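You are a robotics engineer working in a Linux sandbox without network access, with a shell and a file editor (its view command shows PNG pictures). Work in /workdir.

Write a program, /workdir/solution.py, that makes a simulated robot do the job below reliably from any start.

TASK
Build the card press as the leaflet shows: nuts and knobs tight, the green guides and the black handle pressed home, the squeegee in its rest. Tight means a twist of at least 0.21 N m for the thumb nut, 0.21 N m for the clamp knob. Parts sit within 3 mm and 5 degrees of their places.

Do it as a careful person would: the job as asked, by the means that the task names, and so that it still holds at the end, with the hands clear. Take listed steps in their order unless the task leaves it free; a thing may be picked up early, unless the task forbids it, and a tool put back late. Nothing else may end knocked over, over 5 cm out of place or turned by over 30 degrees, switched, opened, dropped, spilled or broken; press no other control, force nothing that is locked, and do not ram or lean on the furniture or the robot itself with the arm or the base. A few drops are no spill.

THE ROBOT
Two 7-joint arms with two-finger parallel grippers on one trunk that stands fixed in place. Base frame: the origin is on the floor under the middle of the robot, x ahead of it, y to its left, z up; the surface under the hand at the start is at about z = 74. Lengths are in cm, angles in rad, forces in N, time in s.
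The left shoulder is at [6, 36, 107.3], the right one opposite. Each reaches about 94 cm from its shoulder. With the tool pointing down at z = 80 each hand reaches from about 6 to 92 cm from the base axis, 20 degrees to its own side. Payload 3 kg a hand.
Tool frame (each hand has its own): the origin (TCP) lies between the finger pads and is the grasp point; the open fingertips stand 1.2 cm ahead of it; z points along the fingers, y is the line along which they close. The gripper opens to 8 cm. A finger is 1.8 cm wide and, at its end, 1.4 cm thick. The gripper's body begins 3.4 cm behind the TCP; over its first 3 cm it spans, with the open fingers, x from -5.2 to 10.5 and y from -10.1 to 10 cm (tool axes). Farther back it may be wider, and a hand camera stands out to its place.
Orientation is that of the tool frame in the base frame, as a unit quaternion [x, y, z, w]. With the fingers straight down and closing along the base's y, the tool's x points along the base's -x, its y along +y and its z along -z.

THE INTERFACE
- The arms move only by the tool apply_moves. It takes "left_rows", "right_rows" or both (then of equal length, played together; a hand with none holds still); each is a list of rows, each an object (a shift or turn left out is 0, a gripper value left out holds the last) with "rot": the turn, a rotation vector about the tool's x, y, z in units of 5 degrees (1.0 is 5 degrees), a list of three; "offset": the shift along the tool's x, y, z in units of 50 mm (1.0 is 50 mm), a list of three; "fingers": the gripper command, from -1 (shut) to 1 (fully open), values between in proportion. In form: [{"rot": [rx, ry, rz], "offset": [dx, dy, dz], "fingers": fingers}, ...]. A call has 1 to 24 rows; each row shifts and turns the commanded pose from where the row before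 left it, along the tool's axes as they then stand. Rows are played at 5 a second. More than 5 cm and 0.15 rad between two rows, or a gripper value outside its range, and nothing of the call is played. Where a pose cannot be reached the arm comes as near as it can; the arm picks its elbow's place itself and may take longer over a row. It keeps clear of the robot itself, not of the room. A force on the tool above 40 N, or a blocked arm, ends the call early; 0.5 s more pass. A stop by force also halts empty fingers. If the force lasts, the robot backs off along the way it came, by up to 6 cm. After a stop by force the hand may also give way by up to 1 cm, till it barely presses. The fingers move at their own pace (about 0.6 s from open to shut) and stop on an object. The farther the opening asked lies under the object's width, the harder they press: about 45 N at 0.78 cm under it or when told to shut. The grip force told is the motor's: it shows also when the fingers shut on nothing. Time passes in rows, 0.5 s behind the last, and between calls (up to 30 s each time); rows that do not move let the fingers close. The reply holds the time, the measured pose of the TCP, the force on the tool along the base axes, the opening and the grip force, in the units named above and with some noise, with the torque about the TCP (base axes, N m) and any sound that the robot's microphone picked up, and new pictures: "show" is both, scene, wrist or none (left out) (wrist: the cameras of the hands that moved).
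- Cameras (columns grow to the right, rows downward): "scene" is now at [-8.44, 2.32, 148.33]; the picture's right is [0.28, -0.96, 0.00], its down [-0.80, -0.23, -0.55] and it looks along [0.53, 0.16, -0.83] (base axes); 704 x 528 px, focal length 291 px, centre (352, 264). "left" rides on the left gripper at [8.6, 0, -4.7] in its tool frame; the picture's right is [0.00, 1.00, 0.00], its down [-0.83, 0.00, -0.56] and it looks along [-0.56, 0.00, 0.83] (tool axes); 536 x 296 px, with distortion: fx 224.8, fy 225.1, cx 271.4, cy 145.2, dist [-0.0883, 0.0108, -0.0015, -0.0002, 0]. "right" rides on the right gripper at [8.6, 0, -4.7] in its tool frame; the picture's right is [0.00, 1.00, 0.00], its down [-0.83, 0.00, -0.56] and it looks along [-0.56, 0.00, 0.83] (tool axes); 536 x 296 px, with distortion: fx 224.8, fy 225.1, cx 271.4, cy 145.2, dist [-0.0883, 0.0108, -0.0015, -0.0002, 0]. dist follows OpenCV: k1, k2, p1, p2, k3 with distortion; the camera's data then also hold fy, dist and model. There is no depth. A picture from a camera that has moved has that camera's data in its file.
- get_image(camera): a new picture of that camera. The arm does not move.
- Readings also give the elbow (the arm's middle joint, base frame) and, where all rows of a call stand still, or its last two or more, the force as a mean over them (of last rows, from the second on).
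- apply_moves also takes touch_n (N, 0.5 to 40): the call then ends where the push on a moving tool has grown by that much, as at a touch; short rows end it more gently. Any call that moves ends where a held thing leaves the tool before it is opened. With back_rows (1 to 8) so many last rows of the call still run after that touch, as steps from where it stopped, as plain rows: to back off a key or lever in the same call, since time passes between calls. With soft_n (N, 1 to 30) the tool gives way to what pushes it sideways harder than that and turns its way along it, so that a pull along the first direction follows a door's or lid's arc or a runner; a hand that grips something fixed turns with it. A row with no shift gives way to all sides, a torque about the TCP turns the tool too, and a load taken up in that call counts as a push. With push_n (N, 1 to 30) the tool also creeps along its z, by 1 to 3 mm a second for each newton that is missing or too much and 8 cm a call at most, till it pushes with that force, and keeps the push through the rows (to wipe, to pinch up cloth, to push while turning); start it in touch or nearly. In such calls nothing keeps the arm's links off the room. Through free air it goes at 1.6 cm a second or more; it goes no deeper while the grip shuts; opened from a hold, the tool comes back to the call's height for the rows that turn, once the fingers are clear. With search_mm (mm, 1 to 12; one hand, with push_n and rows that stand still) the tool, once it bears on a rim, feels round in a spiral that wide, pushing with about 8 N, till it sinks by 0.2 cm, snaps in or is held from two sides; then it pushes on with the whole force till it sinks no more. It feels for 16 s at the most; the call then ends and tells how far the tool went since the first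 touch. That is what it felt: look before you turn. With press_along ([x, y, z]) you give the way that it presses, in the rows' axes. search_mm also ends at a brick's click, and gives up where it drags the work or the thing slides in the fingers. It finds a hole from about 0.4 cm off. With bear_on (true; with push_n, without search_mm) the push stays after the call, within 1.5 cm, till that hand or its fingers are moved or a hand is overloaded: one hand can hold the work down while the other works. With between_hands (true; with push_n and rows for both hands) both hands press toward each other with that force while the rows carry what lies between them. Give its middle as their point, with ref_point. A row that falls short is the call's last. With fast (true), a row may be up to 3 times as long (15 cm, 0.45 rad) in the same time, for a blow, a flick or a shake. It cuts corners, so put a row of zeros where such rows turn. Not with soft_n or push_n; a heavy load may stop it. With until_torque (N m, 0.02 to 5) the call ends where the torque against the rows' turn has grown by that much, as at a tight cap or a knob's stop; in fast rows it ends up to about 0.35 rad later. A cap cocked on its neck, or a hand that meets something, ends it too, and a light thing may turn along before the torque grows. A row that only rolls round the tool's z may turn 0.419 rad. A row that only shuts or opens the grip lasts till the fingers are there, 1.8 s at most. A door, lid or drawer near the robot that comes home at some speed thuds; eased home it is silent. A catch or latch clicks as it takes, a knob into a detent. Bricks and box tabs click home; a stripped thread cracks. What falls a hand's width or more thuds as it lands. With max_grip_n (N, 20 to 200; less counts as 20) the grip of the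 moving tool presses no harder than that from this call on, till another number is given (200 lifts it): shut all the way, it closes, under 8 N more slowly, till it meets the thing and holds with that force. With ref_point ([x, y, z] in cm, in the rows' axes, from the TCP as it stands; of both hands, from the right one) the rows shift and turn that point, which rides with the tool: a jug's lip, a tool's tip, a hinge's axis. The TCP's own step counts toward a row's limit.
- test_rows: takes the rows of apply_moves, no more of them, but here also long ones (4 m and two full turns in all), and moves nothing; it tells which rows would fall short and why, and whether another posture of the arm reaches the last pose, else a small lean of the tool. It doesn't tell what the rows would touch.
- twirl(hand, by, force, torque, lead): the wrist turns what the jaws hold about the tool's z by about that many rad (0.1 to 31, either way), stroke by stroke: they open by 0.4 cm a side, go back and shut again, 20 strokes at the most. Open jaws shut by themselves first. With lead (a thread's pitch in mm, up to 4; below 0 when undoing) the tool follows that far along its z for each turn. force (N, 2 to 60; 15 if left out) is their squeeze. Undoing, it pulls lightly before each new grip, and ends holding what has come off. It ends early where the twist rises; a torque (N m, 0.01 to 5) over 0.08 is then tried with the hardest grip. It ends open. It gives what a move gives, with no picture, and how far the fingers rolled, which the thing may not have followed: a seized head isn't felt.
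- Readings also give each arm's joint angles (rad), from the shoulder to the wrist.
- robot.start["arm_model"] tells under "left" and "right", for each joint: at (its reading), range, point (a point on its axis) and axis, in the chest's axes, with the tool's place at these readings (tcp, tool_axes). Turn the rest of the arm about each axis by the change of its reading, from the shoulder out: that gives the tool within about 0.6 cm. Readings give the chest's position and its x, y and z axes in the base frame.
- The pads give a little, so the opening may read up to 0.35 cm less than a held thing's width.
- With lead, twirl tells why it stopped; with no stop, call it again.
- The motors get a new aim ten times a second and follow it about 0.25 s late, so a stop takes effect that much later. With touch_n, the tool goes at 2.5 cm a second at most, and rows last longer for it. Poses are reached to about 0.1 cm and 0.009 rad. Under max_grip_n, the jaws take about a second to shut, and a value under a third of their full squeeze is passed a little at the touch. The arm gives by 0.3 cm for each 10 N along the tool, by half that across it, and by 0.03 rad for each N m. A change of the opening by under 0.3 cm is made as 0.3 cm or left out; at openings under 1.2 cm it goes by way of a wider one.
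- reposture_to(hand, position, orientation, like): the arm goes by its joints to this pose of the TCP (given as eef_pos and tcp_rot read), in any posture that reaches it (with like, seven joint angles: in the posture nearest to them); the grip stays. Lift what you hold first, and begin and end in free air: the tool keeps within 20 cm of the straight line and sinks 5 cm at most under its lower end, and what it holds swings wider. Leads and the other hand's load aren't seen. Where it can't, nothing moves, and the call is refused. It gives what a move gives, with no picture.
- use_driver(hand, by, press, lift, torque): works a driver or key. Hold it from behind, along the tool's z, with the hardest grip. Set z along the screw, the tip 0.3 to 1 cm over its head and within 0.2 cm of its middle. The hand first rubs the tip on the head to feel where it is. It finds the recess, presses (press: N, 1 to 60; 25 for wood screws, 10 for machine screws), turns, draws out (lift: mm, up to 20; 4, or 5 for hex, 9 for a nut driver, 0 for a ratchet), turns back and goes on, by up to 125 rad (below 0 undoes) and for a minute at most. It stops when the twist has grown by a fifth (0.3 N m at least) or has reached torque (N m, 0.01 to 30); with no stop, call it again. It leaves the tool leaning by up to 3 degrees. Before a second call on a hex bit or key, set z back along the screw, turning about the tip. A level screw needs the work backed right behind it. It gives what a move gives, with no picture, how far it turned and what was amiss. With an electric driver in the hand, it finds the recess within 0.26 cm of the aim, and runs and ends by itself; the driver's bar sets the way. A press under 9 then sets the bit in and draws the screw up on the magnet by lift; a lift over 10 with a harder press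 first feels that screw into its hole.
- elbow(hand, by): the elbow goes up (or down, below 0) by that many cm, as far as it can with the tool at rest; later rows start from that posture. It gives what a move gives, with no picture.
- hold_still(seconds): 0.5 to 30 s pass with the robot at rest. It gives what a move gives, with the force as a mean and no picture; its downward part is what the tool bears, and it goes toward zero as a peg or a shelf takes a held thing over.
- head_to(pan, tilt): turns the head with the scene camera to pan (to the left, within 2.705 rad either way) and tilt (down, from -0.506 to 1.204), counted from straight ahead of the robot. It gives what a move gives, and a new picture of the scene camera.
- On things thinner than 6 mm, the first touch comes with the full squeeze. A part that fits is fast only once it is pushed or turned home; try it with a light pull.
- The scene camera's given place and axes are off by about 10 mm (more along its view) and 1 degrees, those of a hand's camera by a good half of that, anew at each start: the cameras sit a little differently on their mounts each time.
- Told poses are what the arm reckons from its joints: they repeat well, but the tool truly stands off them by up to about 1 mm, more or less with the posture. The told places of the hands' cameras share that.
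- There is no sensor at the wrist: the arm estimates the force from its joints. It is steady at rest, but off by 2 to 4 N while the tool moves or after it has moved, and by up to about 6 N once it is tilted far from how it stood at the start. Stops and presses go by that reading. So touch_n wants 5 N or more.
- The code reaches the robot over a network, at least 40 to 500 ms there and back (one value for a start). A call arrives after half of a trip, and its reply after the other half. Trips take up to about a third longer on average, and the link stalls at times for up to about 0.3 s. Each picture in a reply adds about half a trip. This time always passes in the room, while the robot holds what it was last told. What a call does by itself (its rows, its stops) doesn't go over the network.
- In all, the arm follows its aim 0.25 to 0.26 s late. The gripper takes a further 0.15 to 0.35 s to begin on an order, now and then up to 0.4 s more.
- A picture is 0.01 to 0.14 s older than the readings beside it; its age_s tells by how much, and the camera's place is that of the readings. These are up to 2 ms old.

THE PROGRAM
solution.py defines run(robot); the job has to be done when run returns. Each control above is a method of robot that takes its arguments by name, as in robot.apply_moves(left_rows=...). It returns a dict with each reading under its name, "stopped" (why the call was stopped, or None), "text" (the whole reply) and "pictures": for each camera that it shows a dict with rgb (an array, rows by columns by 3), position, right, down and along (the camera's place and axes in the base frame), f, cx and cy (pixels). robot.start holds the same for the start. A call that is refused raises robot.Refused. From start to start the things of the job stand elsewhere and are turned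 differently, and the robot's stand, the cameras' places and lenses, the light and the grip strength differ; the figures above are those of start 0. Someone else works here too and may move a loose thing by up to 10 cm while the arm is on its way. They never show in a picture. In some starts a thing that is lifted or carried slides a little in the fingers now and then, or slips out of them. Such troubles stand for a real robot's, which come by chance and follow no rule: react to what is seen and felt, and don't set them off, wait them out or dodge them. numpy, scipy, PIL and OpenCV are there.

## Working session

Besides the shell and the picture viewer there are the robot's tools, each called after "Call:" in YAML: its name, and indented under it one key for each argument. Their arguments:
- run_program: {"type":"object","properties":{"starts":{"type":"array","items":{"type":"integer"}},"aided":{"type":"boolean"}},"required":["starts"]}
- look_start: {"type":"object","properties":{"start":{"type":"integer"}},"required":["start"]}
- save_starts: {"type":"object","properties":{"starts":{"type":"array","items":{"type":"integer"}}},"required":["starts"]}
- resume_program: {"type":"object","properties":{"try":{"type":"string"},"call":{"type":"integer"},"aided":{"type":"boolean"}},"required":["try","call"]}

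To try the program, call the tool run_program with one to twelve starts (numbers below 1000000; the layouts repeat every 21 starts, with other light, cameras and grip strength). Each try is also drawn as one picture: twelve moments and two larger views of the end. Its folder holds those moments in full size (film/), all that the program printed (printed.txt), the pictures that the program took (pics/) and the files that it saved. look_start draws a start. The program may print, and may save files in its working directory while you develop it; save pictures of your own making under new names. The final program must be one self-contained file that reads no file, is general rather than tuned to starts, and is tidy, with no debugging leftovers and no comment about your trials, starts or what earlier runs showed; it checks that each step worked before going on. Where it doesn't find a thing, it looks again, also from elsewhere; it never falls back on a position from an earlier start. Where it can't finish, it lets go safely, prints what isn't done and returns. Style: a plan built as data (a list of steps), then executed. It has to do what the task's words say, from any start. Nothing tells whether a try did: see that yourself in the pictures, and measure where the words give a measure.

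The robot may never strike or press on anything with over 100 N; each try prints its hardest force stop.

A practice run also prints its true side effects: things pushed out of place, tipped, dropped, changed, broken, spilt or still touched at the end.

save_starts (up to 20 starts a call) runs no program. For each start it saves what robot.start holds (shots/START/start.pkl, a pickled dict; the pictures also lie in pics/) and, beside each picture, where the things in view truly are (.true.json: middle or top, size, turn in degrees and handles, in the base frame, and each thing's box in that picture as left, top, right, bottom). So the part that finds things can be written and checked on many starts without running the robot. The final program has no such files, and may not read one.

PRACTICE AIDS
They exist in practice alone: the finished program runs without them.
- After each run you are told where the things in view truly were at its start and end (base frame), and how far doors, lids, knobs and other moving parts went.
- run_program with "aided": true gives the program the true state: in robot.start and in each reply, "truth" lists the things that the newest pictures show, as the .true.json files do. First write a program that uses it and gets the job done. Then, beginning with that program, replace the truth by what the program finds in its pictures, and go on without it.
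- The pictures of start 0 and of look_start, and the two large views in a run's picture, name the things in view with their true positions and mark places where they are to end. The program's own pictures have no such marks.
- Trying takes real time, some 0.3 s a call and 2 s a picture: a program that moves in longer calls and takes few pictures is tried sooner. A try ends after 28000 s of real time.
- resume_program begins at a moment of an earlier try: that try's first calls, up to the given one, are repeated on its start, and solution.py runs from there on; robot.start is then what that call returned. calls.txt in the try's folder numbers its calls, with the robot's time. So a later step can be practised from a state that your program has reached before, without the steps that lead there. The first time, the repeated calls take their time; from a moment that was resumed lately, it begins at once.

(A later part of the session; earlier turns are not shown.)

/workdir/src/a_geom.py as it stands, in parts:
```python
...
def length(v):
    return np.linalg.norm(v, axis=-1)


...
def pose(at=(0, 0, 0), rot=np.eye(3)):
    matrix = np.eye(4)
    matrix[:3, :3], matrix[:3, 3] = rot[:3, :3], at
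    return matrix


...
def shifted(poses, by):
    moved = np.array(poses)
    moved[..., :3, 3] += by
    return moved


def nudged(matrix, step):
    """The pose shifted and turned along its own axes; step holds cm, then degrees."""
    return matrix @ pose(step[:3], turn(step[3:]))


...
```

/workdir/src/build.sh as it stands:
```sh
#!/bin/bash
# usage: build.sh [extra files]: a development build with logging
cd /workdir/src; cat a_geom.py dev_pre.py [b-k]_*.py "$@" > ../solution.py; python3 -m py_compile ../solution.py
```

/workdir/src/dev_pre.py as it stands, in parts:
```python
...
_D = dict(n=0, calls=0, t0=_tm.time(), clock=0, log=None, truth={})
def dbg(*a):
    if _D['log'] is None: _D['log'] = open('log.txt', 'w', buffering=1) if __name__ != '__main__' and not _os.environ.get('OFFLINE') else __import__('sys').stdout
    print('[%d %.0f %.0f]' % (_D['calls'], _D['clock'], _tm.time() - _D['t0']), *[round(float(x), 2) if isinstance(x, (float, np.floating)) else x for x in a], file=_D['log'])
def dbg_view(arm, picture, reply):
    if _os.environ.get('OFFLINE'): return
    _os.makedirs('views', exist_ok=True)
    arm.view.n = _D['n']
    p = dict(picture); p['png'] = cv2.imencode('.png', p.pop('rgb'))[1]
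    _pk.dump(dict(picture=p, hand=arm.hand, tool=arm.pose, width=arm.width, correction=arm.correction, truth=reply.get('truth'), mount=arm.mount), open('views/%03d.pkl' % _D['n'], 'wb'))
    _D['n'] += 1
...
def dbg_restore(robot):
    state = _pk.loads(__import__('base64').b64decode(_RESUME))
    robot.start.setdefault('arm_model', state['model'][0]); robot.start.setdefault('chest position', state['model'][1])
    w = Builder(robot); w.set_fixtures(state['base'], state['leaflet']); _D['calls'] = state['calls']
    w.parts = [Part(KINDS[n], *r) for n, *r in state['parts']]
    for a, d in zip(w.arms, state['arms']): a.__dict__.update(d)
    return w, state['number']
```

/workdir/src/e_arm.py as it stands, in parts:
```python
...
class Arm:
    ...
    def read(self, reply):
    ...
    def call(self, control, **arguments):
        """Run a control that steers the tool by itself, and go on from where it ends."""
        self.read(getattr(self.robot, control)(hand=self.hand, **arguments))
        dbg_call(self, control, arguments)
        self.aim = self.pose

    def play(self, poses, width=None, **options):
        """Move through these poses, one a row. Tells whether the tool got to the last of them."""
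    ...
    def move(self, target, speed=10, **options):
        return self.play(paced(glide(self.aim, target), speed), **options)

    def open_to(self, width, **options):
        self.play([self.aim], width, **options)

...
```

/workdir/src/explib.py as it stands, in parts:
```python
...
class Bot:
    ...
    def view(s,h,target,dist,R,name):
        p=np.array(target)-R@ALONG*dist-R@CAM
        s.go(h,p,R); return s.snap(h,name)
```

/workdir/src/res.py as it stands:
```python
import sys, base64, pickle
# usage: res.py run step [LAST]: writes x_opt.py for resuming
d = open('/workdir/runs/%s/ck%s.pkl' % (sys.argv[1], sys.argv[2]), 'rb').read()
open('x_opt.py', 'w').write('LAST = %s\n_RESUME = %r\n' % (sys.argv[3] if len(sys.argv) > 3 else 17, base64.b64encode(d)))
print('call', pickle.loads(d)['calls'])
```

```bash
cd /workdir/runs; ls | tail -2; grep -v j7 012*/log.txt | cut -c1-260 | sed 's/{.until_torque.: /{/'
```

```text
011_start3
012_start1
[178 0 513] [ 47.78  42.   -14.32  98.49  14.32  40.51 117.11] [-209.  119.]
[179 534 514]     r 1   [61.14  2.29 81.45] e [-0.   -0.03  0.02] [ 0.2 -0.   0. ] F [ 1.  1. -2.] T [-0.23  0.13 -0.15] w 4.07 0
[180 536 515]     r 7   [61.2   2.27 81.38] e [ 0.06 -0.05 -0.05] [0.4 0.2 0.6] F [-0.  2.  0.] T [-0.12  0.03 -0.06] w 4.07 0
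[181 538 518]     r 1 {'max_grip_n': 20, 'width': 0}  [61.17  2.38 81.42] e [ 0.03  0.06 -0.01] [0.2 0.2 0.4] F [0. 2. 0.] T [-0.14  0.   -0.04] w 2.62 18
[182 539 522]     r 2 {0.15}  [61.2   2.35 81.4 ] e [ 0.06  0.03 -0.03] [ 0.2 -0.2 -0. ] F [ 2.  3. -3.] T [-0.29 -0.11 -0.07] w 2.55 16
[183 540 527]     r 4 {0.3}  [61.2   2.34 81.4 ] e [ 0.06  0.02 -0.03] [0.1 0.  0.2] F [ 0.  3. -2.] T [-0.29  0.   -0.12] w 2.55 16
[184 542 531]     r 4 {0.3}  [61.19  2.33 81.4 ] e [ 0.05  0.01 -0.03] [-0.  -0.   0.5] F [-1.  1. -2.] T [-0.24 -0.07  0.  ] w 2.55 16
[185 544 536]     r 4 {0.3}  [61.17  2.34 81.39] e [ 0.03  0.02 -0.04] [-0.1  0.1  0.3] F [ 1.  1. -1.] T [-0.16  0.08 -0.15] w 2.55 16
[186 545 541]     r 4 {0.3}  [61.17  2.33 81.39] e [ 0.03  0.01 -0.04] [-0.   0.1  0.3] F [ 1.  2. -2.] T [-0.2   0.05 -0.05] w 2.55 16
[187 547 545]     r 4 {0.3}  [61.16  2.32 81.39] e [ 0.02  0.   -0.04] [0.1 0.1 0.2] F [ 0.  2. -1.] T [-0.31  0.01 -0.05] w 2.55 16
[188 548 550]     r 4 {0.3}  [61.16  2.31 81.38] e [ 0.02 -0.01 -0.05] [0.2 0.3 0.4] F [-0.  2. -1.] T [-0.34 -0.04 -0.03] w 2.55 16
[189 550 555]     r 4 {0.3}  [61.15  2.31 81.38] e [ 0.01 -0.01 -0.05] [0.  0.2 0.3] F [0. 0. 0.] T [-0.28 -0.06 -0.07] w 2.55 16
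[190 551 560]     r 4 {0.3}  [61.14  2.31 81.38] e [-0.   -0.01 -0.05] [0.  0.3 0.3] F [ 0. -2. -1.] T [-0.22 -0.25 -0.01] w 2.55 16
[191 553 565]     r 4 {0.3}  [61.13  2.31 81.38] e [-0.01 -0.01 -0.05] [0.  0.3 0.6] F [-0. -2. -3.] T [-0.34  0.1   0.15] w 2.55 16
[192 555 571]     r 4 {0.3}  [61.12  2.37 81.38] e [-0.02  0.05 -0.05] [0.2 0.2 0.7] F [ 0.  1. -1.] T [-0.23  0.02  0.05] w 2.65 17
[193 556 574]     r 1 {'width': 3.8}  [61.12  2.37 81.38] e [-0.02  0.05 -0.05] [0.2 0.2 0.1] F [-0.  1. -1.] T [-0.23  0.01 -0.19] w 3.84 0
[194 558 575]     r 7   [61.13  2.42 81.44] e [-0.01  0.1   0.01] [ 0.3 -0.1  0.9] F [-2.  2. -1.] T [-0.23 -0.15 -0.07] w 3.84 0
[195 560 578]     r 1 {'max_grip_n': 200, 'width': 0}  [61.14  2.37 81.43] e [-0.    0.05  0.  ] [0.3 0.  0.4] F [-2.  2.  0.] T [-0.3  -0.13  0.15] w 2.55 26
[196 561 584]     r 4   [61.16  2.37 81.43] e [0.02 0.05 0.  ] [ 0.3 -0.   1.1] F [-0.  2. -1.] T [-0.29 -0.14  0.36] w 2.55 26
[197 563 589]     r 4   [61.16  2.35 81.42] e [ 0.02  0.03 -0.01] [0.3 0.1 0.6] F [ 0.  2. -3.] T [-0.41  0.01  0.33] w 2.69 26
[198 564 593]     r 4   [61.17  2.36 81.42] e [ 0.03  0.04 -0.01] [0.1 0.  0.6] F [ 1.  2. -2.] T [-0.2   0.11  0.06] w 2.71 26
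[199 566 597]     r 4   [61.18  2.35 81.42] e [ 0.04  0.03 -0.01] [ 0.4 -0.1  0.2] F [ 1.  2. -1.] T [-0.44 -0.02  0.03] w 2.69 26
[200 567 601]     r 4   [61.16  2.34 81.43] e [0.02 0.02 0.  ] [-0.   0.4  0. ] F [ 1.  2. -0.] T [-0.39  0.15 -0.18] w 2.55 26
[201 569 606]     r 4   [61.17  2.33 81.42] e [ 0.03  0.01 -0.01] [ 0.1 -0.   0.9] F [2. 0. 1.] T [-0.19  0.15  0.39] w 2.62 26
[202 570 610]     r 4   [61.17  2.32 81.43] e [0.03 0.   0.  ] [ 0.1 -0.2  0.6] F [ 1. -0.  0.] T [0.05 0.   0.21] w 2.71 26
[203 572 615]     r 4   [61.18  2.31 81.43] e [ 0.04 -0.01  0.  ] [ 0.1 -0.1  0.5] F [ 1.  1. -2.] T [-0.23  0.12  0.16] w 2.74 26
[204 574 619]     r 4   [61.17  2.32 81.44] e [0.03 0.   0.01] [-0.1  0.   0.1] F [ 2.  2. -1.] T [-0.19  0.09 -0.08] w 2.65 26
[205 575 623]     r 4   [61.14  2.29 81.43] e [-0.   -0.03  0.  ] [0.  0.1 1.1] F [ 2.  0. -1.] T [-0.2   0.05  0.28] w 2.55 26
[206 577 628]     r 4   [61.11  2.32 81.43] e [-0.03  0.    0.  ] [-0.1  0.1  0.7] F [ 1. -0. -2.] T [-0.22  0.01  0.32] w 2.67 26
[207 578 634]     r 4   [61.11  2.32 81.43] e [-0.03  0.    0.  ] [0.  0.3 0.9] F [ 1.  0. -1.] T [-0.28  0.34  0.08] w 2.74 26
[208 580 639]     r 4   [61.1   2.32 81.44] e [-0.04  0.    0.01] [0.1 0.1 0.5] F [ 1.  2. -2.] T [-0.37  0.16  0.05] w 2.69 26
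[209 581 643]     r 4   [61.12  2.35 81.45] e [-0.02  0.03  0.02] [0.1 0.2 0.2] F [-1.  4.  0.] T [-0.41  0.09 -0.15] w 2.58 26
[210 583 646]     r 1 {'width': 3.8} v0 [61.09  2.36 81.43] e [-0.05  0.04 -0.  ] [0.  0.2 0.1] F [-0.  3. -1.] T [-0.38 -0.07 -0.07] w 3.77 0
[211 584 649]     r 1 {'width': 0}  [61.12  2.35 81.45] e [-0.02  0.03  0.02] [-0.1  0.2 -0. ] F [-1.  3.  0.] T [-0.42  0.08 -0.14] w 2.58 26
[212 586 653]     r 4   [61.12  2.32 81.45] e [-0.02  0.    0.02] [ 0.2  0.2 -0.6] F [-2.  2. -1.] T [-0.17 -0.27 -0.39] w 2.69 26
[213 587 657]     r 4   [61.13  2.31 81.45] e [-0.01 -0.01  0.02] [ 0.4  0.3 -0.1] F [-1.  2. -0.] T [-0.29 -0.18 -0.19] w 2.74 26
[214 589 661]     r 4   [61.13  2.31 81.45] e [-0.01 -0.01  0.02] [0.2 0.1 0.4] F [ 1. -1. -0.] T [-0.08  0.11 -0.15] w 2.69 26
[215 590 665]     r 4   [61.09  2.37 81.45] e [-0.05  0.05  0.02] [ 0.1 -0.1  0.2] F [ 1. -1. -1.] T [0.01 0.15 0.  ] w 2.55 26
[216 592 670]     r 4   [61.12  2.34 81.45] e [-0.02  0.02  0.02] [ 0.   0.  -0.4] F [ 2. -1. -2.] T [ 0.2   0.12 -0.41] w 2.55 26
[217 594 676]     r 4   [61.12  2.34 81.45] e [-0.02  0.02  0.02] [0.1 0.  0.1] F [-0. -1. -2.] T [ 0.17  0.02 -0.3 ] w 2.55 26
[218 595 681]     r 4   [61.12  2.34 81.45] e [-0.02  0.02  0.02] [0.2 0.2 0.1] F [ 0.  2. -1.] T [-0.21  0.11 -0.05] w 2.55 26
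[219 597 686]     r 4   [61.12  2.34 81.45] e [-0.02  0.02  0.02] [0.2 0.2 0.3] F [ 1.  0. -0.] T [-0.12  0.1  -0.14] w 2.55 26
[220 598 692]     r 4   [61.12  2.34 81.46] e [-0.02  0.02  0.03] [0.4 0.1 0.1] F [-0. -0. -2.] T [-0.12  0.    0.  ] w 2.55 26
[221 600 697]     r 4   [61.12  2.34 81.46] e [-0.02  0.02  0.03] [ 0.3  0.3 -0. ] F [ 0.  0. -1.] T [ 0.08 -0.04 -0.01] w 2.55 26
[222 601 702]     r 4   [61.12  2.34 81.46] e [-0.02  0.02  0.03] [ 0.3  0.2 -0.1] F [ 0.  0. -2.] T [-0.08  0.22 -0.07] w 2.55 26
[223 603 707]     r 4   [61.12  2.34 81.46] e [-0.02  0.02  0.03] [ 0.3  0.3 -0. ] F [ 1. -1. -1.] T [-0.06  0.1  -0.09] w 2.55 26
[224 604 712]     r 4   [61.12  2.34 81.47] e [-0.02  0.02  0.04] [0.3 0.1 0.3] F [ 2. -1. -0.] T [0.01 0.13 0.  ] w 2.53 26
[225 606 716]     r 4   [61.12  2.34 81.47] e [-0.02  0.02  0.04] [0.4 0.2 0.2] F [ 1.  1. -1.] T [-0.16  0.37 -0.06] w 2.53 26
[226 607 719]     r 1 {'width': 3.8} v1 [61.1   2.38 81.48] e [-0.04  0.06  0.05] [0.4 0.2 0.2] F [ 1.  1. -1.] T [-0.18  0.17 -0.09] w 3.84 0
```

```bash
cd /workdir/src && python3 - <<'E'
s=open('dev_pre.py').read()
s=s.replace("    arm.view.n = _D['n']\n","    arm.view.n = _D['n']; _D['truth'] = reply.get('truth') or []\n")
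s+='''def dbg_true(name, near):
    t = [t for t in _D['truth'] if name in t['name']]
    return min(t, key=lambda t: length(np.subtract(t['centre'], near))) if t else {}
'''
open('dev_pre.py','w').write(s)
E
cat > x_e1.py <<'E'

def run(robot):
    w, _ = dbg_restore(robot); a = w.arms[1]; a.aim = a.pose
    def say(l): dbg('>>', l, 'j7 %.1f' % a.joints[6], 'nut', dbg_true('nut', a.pose[:3, 3]).get('yaw'), 'Tz', a.torque[2], 'w', a.width, a.squeeze, a.stopped or '')
    def roll(by, per, **o):
        n = int(np.ceil(abs(by) / per)); s = a.aim
        r = a.play([nudged(s, np.r_[0, 0, 0, 0, 0, by * (k + 1) / n]) for k in range(n)], show='wrist', **o); say(by); return r
    a.move(shifted(a.aim, 0.1 * Z))
    roll(-220, 23)
    a.open_to(0, max_grip_n=20)
    roll(90, 23)
    for k in range(14): roll(4, 2)
    a.open_to(3.8); roll(-45, 23); a.open_to(0, max_grip_n=20); roll(90, 23); roll(45, 4)
    a.open_to(3.8); roll(-180, 23); a.open_to(0, max_grip_n=200); roll(45, 4); roll(45, 4); roll(90, 23)
    for torque in (0.15, 0.21, 0.3, 0.4):
        a.open_to(0); roll(-120, 10)
        a.call('twirl', by=5, torque=torque, lead=1.25); a.play([a.aim], show='wrist'); say(('twirl', torque))
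        roll(100 - a.joints[6], 23)
E
./build.sh x_e1.py x_opt.py
```

```text
(no output)
```

Call:
resume_program:
  try: "011_start1"
  call: 198
  aided: true

```text
start 1: the program ran to its end; ended at 676 s after 49 calls; force stops 0; side effects: none; picture: runs/013_start1/film.png
truly, at the start (base frame, cm): bearing block middle [51.5, -7.0, 75.9], turned -90.0 degrees; bearing cover middle [61.2, -13.1, 75.3], turned 100.0 degrees; bearing block middle [51.5, -13.0, 75.9], turned -90.0 degrees; bearing cover middle [45.8, -37.1, 74.4], turned 41.0 degrees; hinge beam middle [41.5, 42.0, 77.1], turned -90.0 degrees; small screen middle [56.0, 38.6, 76.3], turned -74.0 degrees; clamp bar middle [63.0, -26.6, 75.3], turned 44.0 degrees; card squeegee middle [33.6, 48.7, 77.6], turned 83.0 degrees; thumb nut middle [61.2, -7.4, 75.6], turned 76.0 degrees; thumb nut middle [43.3, -7.1, 75.6], turned -93.0 degrees; clamp knob middle [31.1, -19.4, 75.1], turned -127.0 degrees; clamp knob middle [49.1, -34.9, 74.9], turned -159.0 degrees; screen guide middle [32.9, -8.5, 76.2], turned 16.0 degrees; screen guide middle [41.4, -17.8, 76.0], turned 73.0 degrees; screen guide middle [34.3, -27.1, 76.0], turned 154.0 degrees; screen guide middle [33.2, -31.7, 75.1], turned 172.0 degrees
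truly, at the end (base frame, cm): bearing block middle [58.9, 2.5, 77.9], turned 90.0 degrees; bearing cover middle [58.8, 2.4, 79.3], turned -90.0 degrees; bearing block middle [58.9, 23.4, 77.9], turned -90.0 degrees; bearing cover middle [58.9, 23.5, 79.3], turned 90.0 degrees; hinge beam middle [56.5, 12.9, 79.1], turned -90.0 degrees; small screen middle [56.0, 38.6, 76.3], turned -74.0 degrees; clamp bar middle [63.0, -26.6, 75.3], turned 44.0 degrees; card squeegee middle [33.6, 48.7, 77.6], turned 83.0 degrees; thumb nut middle [61.0, 2.5, 80.5], turned -113.0 degrees; thumb nut middle [43.3, -7.1, 75.6], turned -93.0 degrees; clamp knob middle [31.1, -19.2, 75.0], turned -130.0 degrees; clamp knob middle [49.1, -34.9, 74.9], turned -159.0 degrees; screen guide middle [32.9, -8.3, 76.1], turned 33.0 degrees; screen guide middle [41.4, -17.8, 76.0], turned 72.0 degrees; screen guide middle [34.3, -27.1, 76.0], turned 153.0 degrees; screen guide middle [33.2, -31.7, 75.1], turned 172.0 degrees
```

```bash
cd /workdir/runs; grep -E ">>|twirl" 013*/log.txt | cut -c1-300
```

```text
[180 537 112] >> -220 j7 -78.9 nut 22.0 Tz -0.09 w 4.07 0.1 
[182 540 120] >> 90 j7 1.8 nut -72.0 Tz -0.06 w 2.55 16.7 
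[183 541 125] >> 4 j7 4.9 nut -76.0 Tz -0.03 w 2.55 16.7 
[184 542 129] >> 4 j7 8.4 nut -80.0 Tz -0.08 w 2.55 16.8 
[185 544 134] >> 4 j7 12.1 nut -84.0 Tz -0.03 w 2.55 16.3 
[186 545 138] >> 4 j7 15.7 nut -88.0 Tz 0.01 w 2.55 16.2 
[187 546 142] >> 4 j7 19.1 nut -92.0 Tz -0.01 w 2.55 16.2 
[188 548 146] >> 4 j7 22.6 nut -96.0 Tz -0.14 w 2.55 16.7 
[189 549 150] >> 4 j7 26.2 nut -100.0 Tz 0.0 w 2.55 16.4 
[190 550 155] >> 4 j7 29.3 nut -103.0 Tz 0.08 w 2.55 16.3 
[191 551 158] >> 4 j7 32.7 nut -107.0 Tz 0.19 w 2.58 16.0 
[192 553 162] >> 4 j7 36.4 nut -107.0 Tz 0.1 w 2.62 17.9 
[193 554 166] >> 4 j7 39.9 nut -107.0 Tz 0.0 w 2.67 19.0 
[194 555 170] >> 4 j7 43.6 nut -107.0 Tz 0.0 w 2.71 20.1 
[195 556 174] >> 4 j7 46.9 nut -108.0 Tz 0.1 w 2.74 20.7 
[196 558 177] >> 4 j7 50.7 nut -108.0 Tz 0.16 w 2.74 21.4 
[198 560 181] >> -45 j7 10.9 nut -108.0 Tz -0.04 w 3.84 0.1 
[200 564 189] >> 90 j7 90.8 nut -108.0 Tz -0.27 w 2.74 17.9 
[201 567 198] >> 45 j7 118.8 nut -108.0 Tz -0.03 w 2.74 23.6 
[203 571 203] >> -180 j7 -42.2 nut -108.0 Tz -0.08 w 3.84 0.0 
[205 576 213] >> 45 j7 -2.2 nut -115.0 Tz 0.28 w 2.69 26.4 
[206 579 223] >> 45 j7 37.2 nut -116.0 Tz 0.17 w 2.69 25.7 
[207 581 227] >> 90 j7 119.0 nut -116.0 Tz -0.04 w 2.69 25.9 
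[209 585 239] >> -120 j7 11.1 nut -115.0 Tz -0.13 w 2.71 25.8 
[210 598 265]     r twirl {'by': 5, 'torque': 0.15, 'lead': 1.25}  [61.12  2.32 81.38] e [-0.02  0.   -0.05] [ -0.1  -0.1 -15.1] F [ 2. -0. -1.] T [ 0.03  0.09 -0.09] w 4.26 0 fingers rolled: 0.035 strokes: 2 stopped: the twist at the wrist rose to the torque asked for
[211 598 266] >> ('twirl', 0.15) j7 25.0 nut -115.0 Tz -0.08 w 4.26 0.0 
[212 600 267] >> 75.02 j7 91.9 nut -115.0 Tz 0.0 w 4.26 0.1 
[214 606 282] >> -120 j7 -15.2 nut -25.0 Tz -0.06 w 2.55 26.3 
[215 620 314]     r twirl {'by': 5, 'torque': 0.21, 'lead': 1.25}  [61.07  2.34 81.37] e [-0.05  0.02 -0.01] [  1.2  -0.2 -82.6] F [-1.  2. -2.] T [-0.28 -0.05 -0.06] w 3.96 0 fingers rolled: 1.117 strokes: 3 stopped: the twist at the wrist rose to the torque asked for
[216 621 315] >> ('twirl', 0.21) j7 60.2 nut -108.0 Tz -0.07 w 3.96 0.0 
[217 622 316] >> 39.78 j7 96.5 nut -108.0 Tz -0.12 w 3.96 0.0 
[219 626 329] >> -120 j7 -11.9 nut 19.0 Tz -0.07 w 2.55 26.2 
[220 643 365]     r twirl {'by': 5, 'torque': 0.3, 'lead': 1.25}  [61.06  2.37 81.37] e [-0.01  0.03  0.  ] [  1.3   0.  -92.5] F [ 0. -2. -1.] T [ 0.03  0.06 -0.07] w 3.98 0 fingers rolled: 1.868 strokes: 3 stopped: the twist at the wrist rose to the torque asked for
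[221 644 366] >> ('twirl', 0.3) j7 72.8 nut -109.0 Tz -0.07 w 3.98 0.2 
[222 645 367] >> 27.18 j7 97.7 nut -109.0 Tz 0.01 w 3.98 0.2 
[224 650 379] >> -120 j7 -9.4 nut 13.0 Tz -0.05 w 2.6 26.1 
[225 673 429]     r twirl {'by': 5, 'torque': 0.4, 'lead': 1.25}  [61.09  2.3  81.41] e [ 0.03 -0.07  0.04] [  0.4  -0.4 -85.5] F [ 0.  2. -1.] T [-0.22  0.07 -0.04] w 4.05 0 fingers rolled: 1.763 strokes: 4 stopped: the twist at the wrist rose to the torque asked for
[226 674 430] >> ('twirl', 0.4) j7 68.9 nut -113.0 Tz -0.04 w 4.05 0.1 
[227 676 431] >> 31.07 j7 97.1 nut -113.0 Tz -0.06 w 4.05 0.1 
```

```bash
cd /workdir/src && cat > x_e1.py <<'E'

def run(robot):
    w, _ = dbg_restore(robot); a = w.arms[0]; a.aim = a.pose
    def say(l): dbg('>>', l, 'j7 %.1f' % a.joints[6], 'nut', dbg_true('nut', a.pose[:3, 3]), 'Tz', a.torque[2], 'w', a.width, a.squeeze, a.stopped or '')
    def roll(by, per, **o):
        n = int(np.ceil(abs(by) / per)); s = a.aim
        r = a.play([nudged(s, np.r_[0, 0, 0, 0, 0, by * (k + 1) / n]) for k in range(n)], show='wrist', **o); say(by); return r
    a.move(shifted(a.aim, 0.4 * Z), show='wrist'); say('up')
    for torque in (0.3, 0.4, 0.6, 0.9):
        a.call('twirl', by=31, torque=torque, lead=1.25); a.play([a.aim], show='wrist'); say(('twirl', torque)); dbg(a.joints)
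E
python3 res.py 011_start12 5; ./build.sh x_e1.py x_opt.py
```

```text
call 186
```

Call:
resume_program:
  try: "011_start12"
  call: 204
  aided: true

```text
start 12: the program ran to its end; ended at 784 s after 9 calls; force stops 0; side effects: none; picture: runs/014_start12/film.png
truly, at the start (base frame, cm): bearing block middle [46.5, -7.0, 75.9], turned -90.0 degrees; bearing cover middle [45.9, -13.1, 75.3], turned -1.0 degrees; bearing block middle [74.5, -13.0, 75.0], turned 35.0 degrees; bearing cover middle [47.9, -22.0, 75.3], turned 95.0 degrees; hinge beam middle [36.5, 42.0, 77.1], turned -90.0 degrees; small screen middle [53.0, 48.4, 76.3], turned 24.0 degrees; clamp bar middle [56.0, -16.0, 75.3], turned -90.0 degrees; card squeegee middle [25.5, 45.5, 76.8], turned 103.0 degrees; thumb nut middle [54.2, -3.7, 75.6], turned 176.0 degrees; thumb nut middle [39.7, -3.6, 75.6], turned 75.0 degrees; clamp knob middle [28.1, -12.2, 75.8], turned 121.0 degrees; clamp knob middle [29.7, -35.0, 74.9], turned -128.0 degrees; screen guide middle [28.7, -3.7, 76.0], turned 157.0 degrees; screen guide middle [39.8, -31.4, 75.4], turned -66.0 degrees; screen guide middle [40.1, -38.0, 75.1], turned -117.0 degrees; screen guide middle [52.1, -32.7, 75.1], turned -131.0 degrees
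truly, at the end (base frame, cm): bearing block middle [53.8, 2.5, 77.9], turned -91.0 degrees; bearing cover middle [53.9, 23.5, 79.3], turned 90.0 degrees; bearing block middle [53.9, 23.5, 77.9], turned -90.0 degrees; bearing cover middle [53.8, 2.5, 79.3], turned -91.0 degrees; hinge beam middle [51.4, 13.1, 79.1], turned -90.0 degrees; small screen middle [53.0, 48.4, 76.3], turned 24.0 degrees; clamp bar middle [56.0, -16.0, 75.3], turned -90.0 degrees; card squeegee middle [25.5, 45.5, 76.8], turned 103.0 degrees; thumb nut middle [55.9, 2.4, 80.5], turned 57.0 degrees; thumb nut middle [39.7, -3.6, 75.6], turned 75.0 degrees; clamp knob middle [28.1, -12.2, 75.8], turned 121.0 degrees; clamp knob middle [29.7, -35.0, 74.9], turned -128.0 degrees; screen guide middle [28.7, -3.7, 76.0], turned 157.0 degrees; screen guide middle [39.9, -31.5, 75.3], turned -32.0 degrees; screen guide middle [40.1, -38.0, 75.1], turned -117.0 degrees; screen guide middle [52.1, -32.7, 75.1], turned -131.0 degrees
```

```bash
cd /workdir/runs; grep -vE " l 1 " 014*/log.txt | cut -c1-400 | sed "s/'size.*'yaw/yaw/; s/'tilt.*}//"
```

```text
[187 610 728] >> up j7 -195.3 nut {'name': 'thumb nut', 'centre': [56.0, 2.5, 80.6], yaw': -12.0,  Tz -0.17 w 4.07 0.0 
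[188 656 822]     l twirl {'by': 31, 'torque': 0.3, 'lead': 1.25}  [56.    2.51 81.16] e [-0.06  0.05 -0.2 ] [ -0.7  -0.6 120.2] F [ 0.  0. -1.] T [ 0.06 -0.06 -0.03] w 4.05 0 fingers rolled: 4.782 strokes: 5 stopped: the twist at the wrist rose to the torque asked for
[189 657 824] >> ('twirl', 0.3) j7 -86.5 nut {'name': 'thumb nut', 'centre': [56.0, 2.5, 80.5], yaw': 62.0,  Tz -0.04 w 4.05 0.1 
[189 657 824] [  5.5   36.33  28.42 114.19 -29.39  36.61 -86.52]
[190 720 951]     l twirl {'by': 31, 'torque': 0.4, 'lead': 1.25}  [55.98  2.46 81.27] e [-0.02 -0.05  0.11] [ 0.3 -0.3 42.3] F [-1.  1. -0.] T [-0.11 -0.05 -0.06] w 4.05 0 fingers rolled: 9.704 strokes: 7 stopped: the twist at the wrist rose to the torque asked for
[191 721 953] >> ('twirl', 0.4) j7 -48.9 nut {'name': 'thumb nut', 'centre': [56.0, 2.5, 80.5], yaw': 60.0,  Tz -0.06 w 4.05 0.1 
[191 721 953] [ 13.12  34.21  20.8  114.31 -21.77  35.7  -48.87]
[192 752 1018]     l twirl {'by': 31, 'torque': 0.6, 'lead': 1.25}  [55.96  2.49 81.29] e [-0.02  0.03  0.02] [ -0.3   0.5 -58.3] F [ 2.  0. -2.] T [ 0.05  0.11 -0.06] w 3.96 0 fingers rolled: 3.473 strokes: 4 stopped: the twist at the wrist rose to the torque asked for
[193 753 1019] >> ('twirl', 0.6) j7 -100.7 nut {'name': 'thumb nut', 'centre': [56.0, 2.5, 80.5], yaw': 58.0,  Tz -0.05 w 3.96 0.1 
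[193 753 1019] [   2.52   37.18   31.51  114.02  -32.31   37.47 -100.73]
[194 782 1081]     l twirl {'by': 31, 'torque': 0.9, 'lead': 1.25}  [55.93  2.49 81.35] e [-0.03  0.    0.06] [ 0.  -0.5 -5.5] F [-3. -0. -4.] T [ 0.09 -0.24 -0.11] w 4.2 0 fingers rolled: 2.548 strokes: 4 stopped: it turns too hard, or the strokes slip, at about 0.53 N m
[195 784 1083] >> ('twirl', 0.9) j7 -105.2 nut {'name': 'thumb nut', 'centre': [55.9, 2.4, 80.5], yaw': 57.0,  Tz -0.11 w 4.2 0.0 
[195 784 1083] [   1.78   37.18   32.31  114.31  -33.69   37.3  -105.2 ]
```

```bash
cd /workdir/runs; grep -E "^\[23[1-3] " 011_start12/log.txt | cut -c1-200; for k in 1 2 3 12; do echo $k; grep " grip " 011_start$k/log.txt | awk 'NR%4==2' | cut -d']' -f2- | cut -c1-110; done; grep -c elbow 011_start{1,2,3,12}/log.txt; grep calibrated 011_start{1,2,3,12}/log.txt | sed 's/\[[0-9, ]*\] \[[0-9., ]*\]//' | cut -c1-220
```

```text
[231 688 771]     l 1  v90 [39.65 -3.54 79.38] e [-0.07 -0.   -0.06] [-0.  -0.2  0.1] F [-2.  1. -2.] T [ 0.14 -0.3  -0.19] w 2.55 30
[231 688 771] grip nut 0.75 [-0.06  0.04  0.46] change [-0.04  0.01  0.  ] [-0.   0.3  0. ]
[231 688 771] grip nut 0.75 [-0.07  0.04  0.47] change [-0.04  0.01  0.01] [-0.1  0.6  0. ]
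[232 691 774]     l 8   [56.01  2.69 83.53] e [-0.02  0.02  0.  ] [ 0.  -0.3  0.3] F [-2.  1. -1.] T [-0.09 -0.23 -0.06] w 2.53 31
[233 692 776]     l 1  v91 [56.    2.69 83.55] e [-0.04  0.02  0.02] [ 0.1 -0.3  0.3] F [-2.  1. -1.] T [-0.09 -0.21 -0.06] w 2.53 31
[233 692 776] grip nut 0.08 [-0.15  0.09  0.46] change [-0.08  0.04 -0.  ] [-0. -0.  0.]
[233 692 776] grip nut 0.7 [-0.09  0.04  0.85] change [-0.03  0.    0.39] [-0.1  0.6  0.2]
1
 grip block 0.79 [-0.14  0.05  0.88] change [-0.12  0.08  0.09] [ 0.7 -0.7 -0.2]
 grip block 0.79 [-0.07  0.05  0.95] change [-0.13  0.04  0.08] [0.4 0.1 0. ]
 grip beam 0.64 [0.04 0.04 1.5 ] change [-0.02  0.03 -0.04] [ 0.2  0.3 -0.5]
 grip cover 0.69 [-0.07  0.04  1.14] change [-0.13  0.    0.11] [ 0.1 -0.5 -0.2]
 grip cover 0.83 [-0.05  0.09  1.03] change [ 0.01  0.08 -0.03] [-0.3  0.8  0.1]
 grip nut 0.83 [-0.05  0.1   0.57] change [-0.02  0.04 -0.01] [ 0.1  0.1 -0.4]
2
 grip block 0.78 [-0.14  0.03  0.9 ] change [-0.15  0.01  0.09] [ 0.1 -0.2  0.3]
 grip block 0.71 [-0.05  0.03  0.51] change [-0.04  0.06  0.03] [-0.4  0.2 -0.1]
 grip beam 0.56 [-0.02  0.01  1.47] change [-0.04  0.03 -0.05] [0.3 0.1 0. ]
 grip cover 0.66 [-0.15  0.03  1.  ] change [-0.14  0.08  0.11] [-0.3 -0.7  0.1]
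 grip cover 0.6 [-0.15  0.04  0.92] change [-0.14  0.01  0.04] [ 1.4 -0.1  0.2]
 grip nut 0.78 [-0.02  0.03  0.64] change [-0.08  0.02  0.02] [-0.3 -0.8 -0. ]
3
 grip block 0.76 [-0.11 -0.01  0.88] change [-0.08  0.01  0.08] [-0.5  0.   0.1]
 grip block 0.75 [-0.11 -0.02  0.89] change [-0.11  0.01  0.06] [ 0.5 -0.2  0.4]
 grip beam 0.6 [-0.02 -0.02  1.52] change [-0.01 -0.06 -0.01] [ 0.1  0.2 -0. ]
 grip cover 0.66 [-0.17  0.    0.96] change [-0.19  0.    0.06] [-0.8 -1.   0.2]
 grip cover 0.66 [-0.12 -0.    0.96] change [-0.13 -0.06 -0.01] [-0.1  0.  -0. ]
 grip nut 0.77 [-0.09 -0.02  0.58] change [-0.04  0.03  0.05] [ 0.4 -0.6 -0.1]
12
 grip block 0.73 [-0.09  0.03  0.87] change [-0.08  0.01  0.06] [ 0.4 -0.3  0.2]
 grip block 0.87 [-2.03 -0.05  1.49] change [-0.17 -0.11  0.1 ] [ 0.3  0.1 -0.3]
 grip beam 0.64 [0.07 0.03 1.07] change [ 0.04 -0.01  0.24] [ 0.  -0.1 -0.2]
 grip cover 0.7 [-0.05  0.04  0.9 ] change [-0.07  0.08  0.07] [ 0.2 -0.4 -0. ]
 grip cover 0.69 [-0.16  0.04  1.12] change [-0.19  0.07  0.09] [ 0.5 -0.8  0.2]
 grip nut 0.78 [0.05 0.04 0.56] change [-0.    0.08  0.03] [ 0.4 -0.3  0.1]
 grip nut 0.75 [-0.07  0.04  0.47] change [-0.04  0.01  0.01] [-0.1  0.6  0. ]
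011_start1/log.txt:6
011_start2/log.txt:6
011_start3/log.txt:8
011_start12/log.txt:3
011_start1/log.txt:[29 56 38] calibrated [48.53 12.92 76.98] tilt 0.0/-11 yaw -0.4  [ 0.04  0.38  0.58 -0.23 -0.12  0.63] [-0.26 -0.67  0.03 -0.1  -0.15 -0.04]
011_start1/log.txt:[65 115 79] calibrated [48.52 12.98 76.97] tilt 0.0/28 yaw -0.0  [-0.11  0.39  0.57 -0.22  0.26  0.34] [-0.23 -0.71  0.05 -0.15 -0.14 -0.39]
011_start2/log.txt:[28 48 33] calibrated [43.44 13.02 76.91] tilt 0.0/-39 yaw -0.2  [-0.53 -0.46 -1.07 -0.63 -0.21  0.11] [-0.17  0.21  1.36 -0.15  0.28 -0.49]
011_start2/log.txt:[64 99 71] calibrated [43.44 13.04 76.9 ] tilt 0.0/-6 yaw 0.0  [-0.54 -0.47 -1.07 -0.64 -0.19 -0.07] [-0.17  0.18  1.38 -0.23  0.31 -0.71]
011_start3/log.txt:[29 61 40] calibrated [48.46 12.98 76.94] tilt 0.0/81 yaw 0.2  [-0.4  -0.13 -0.35  0.12  0.22 -0.85] [-0.81 -0.37  0.47  0.2  -0.03  0.  ]
011_start3/log.txt:[65 126 83] calibrated [48.46 12.96 76.93] tilt 0.0/104 yaw 0.0  [-0.4  -0.14 -0.34  0.13  0.21 -0.66] [-0.78 -0.41  0.47  0.1  -0.1   0.1 ]
011_start12/log.txt:[27 59 38] calibrated [43.46 13.08 76.89] tilt 0.0/-169 yaw 0.1  [-0.08  0.13  0.38  0.29  0.65  0.37] [-0.02  0.41 -0.63  0.66 -0.14 -0.43]
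011_start12/log.txt:[63 129 85] calibrated [43.46 13.08 76.87] tilt 0.0/-138 yaw 0.1  [-0.07  0.1   0.4   0.25  0.65  0.38] [-0.08  0.29 -0.6   0.42  0.06 -0.46]
```

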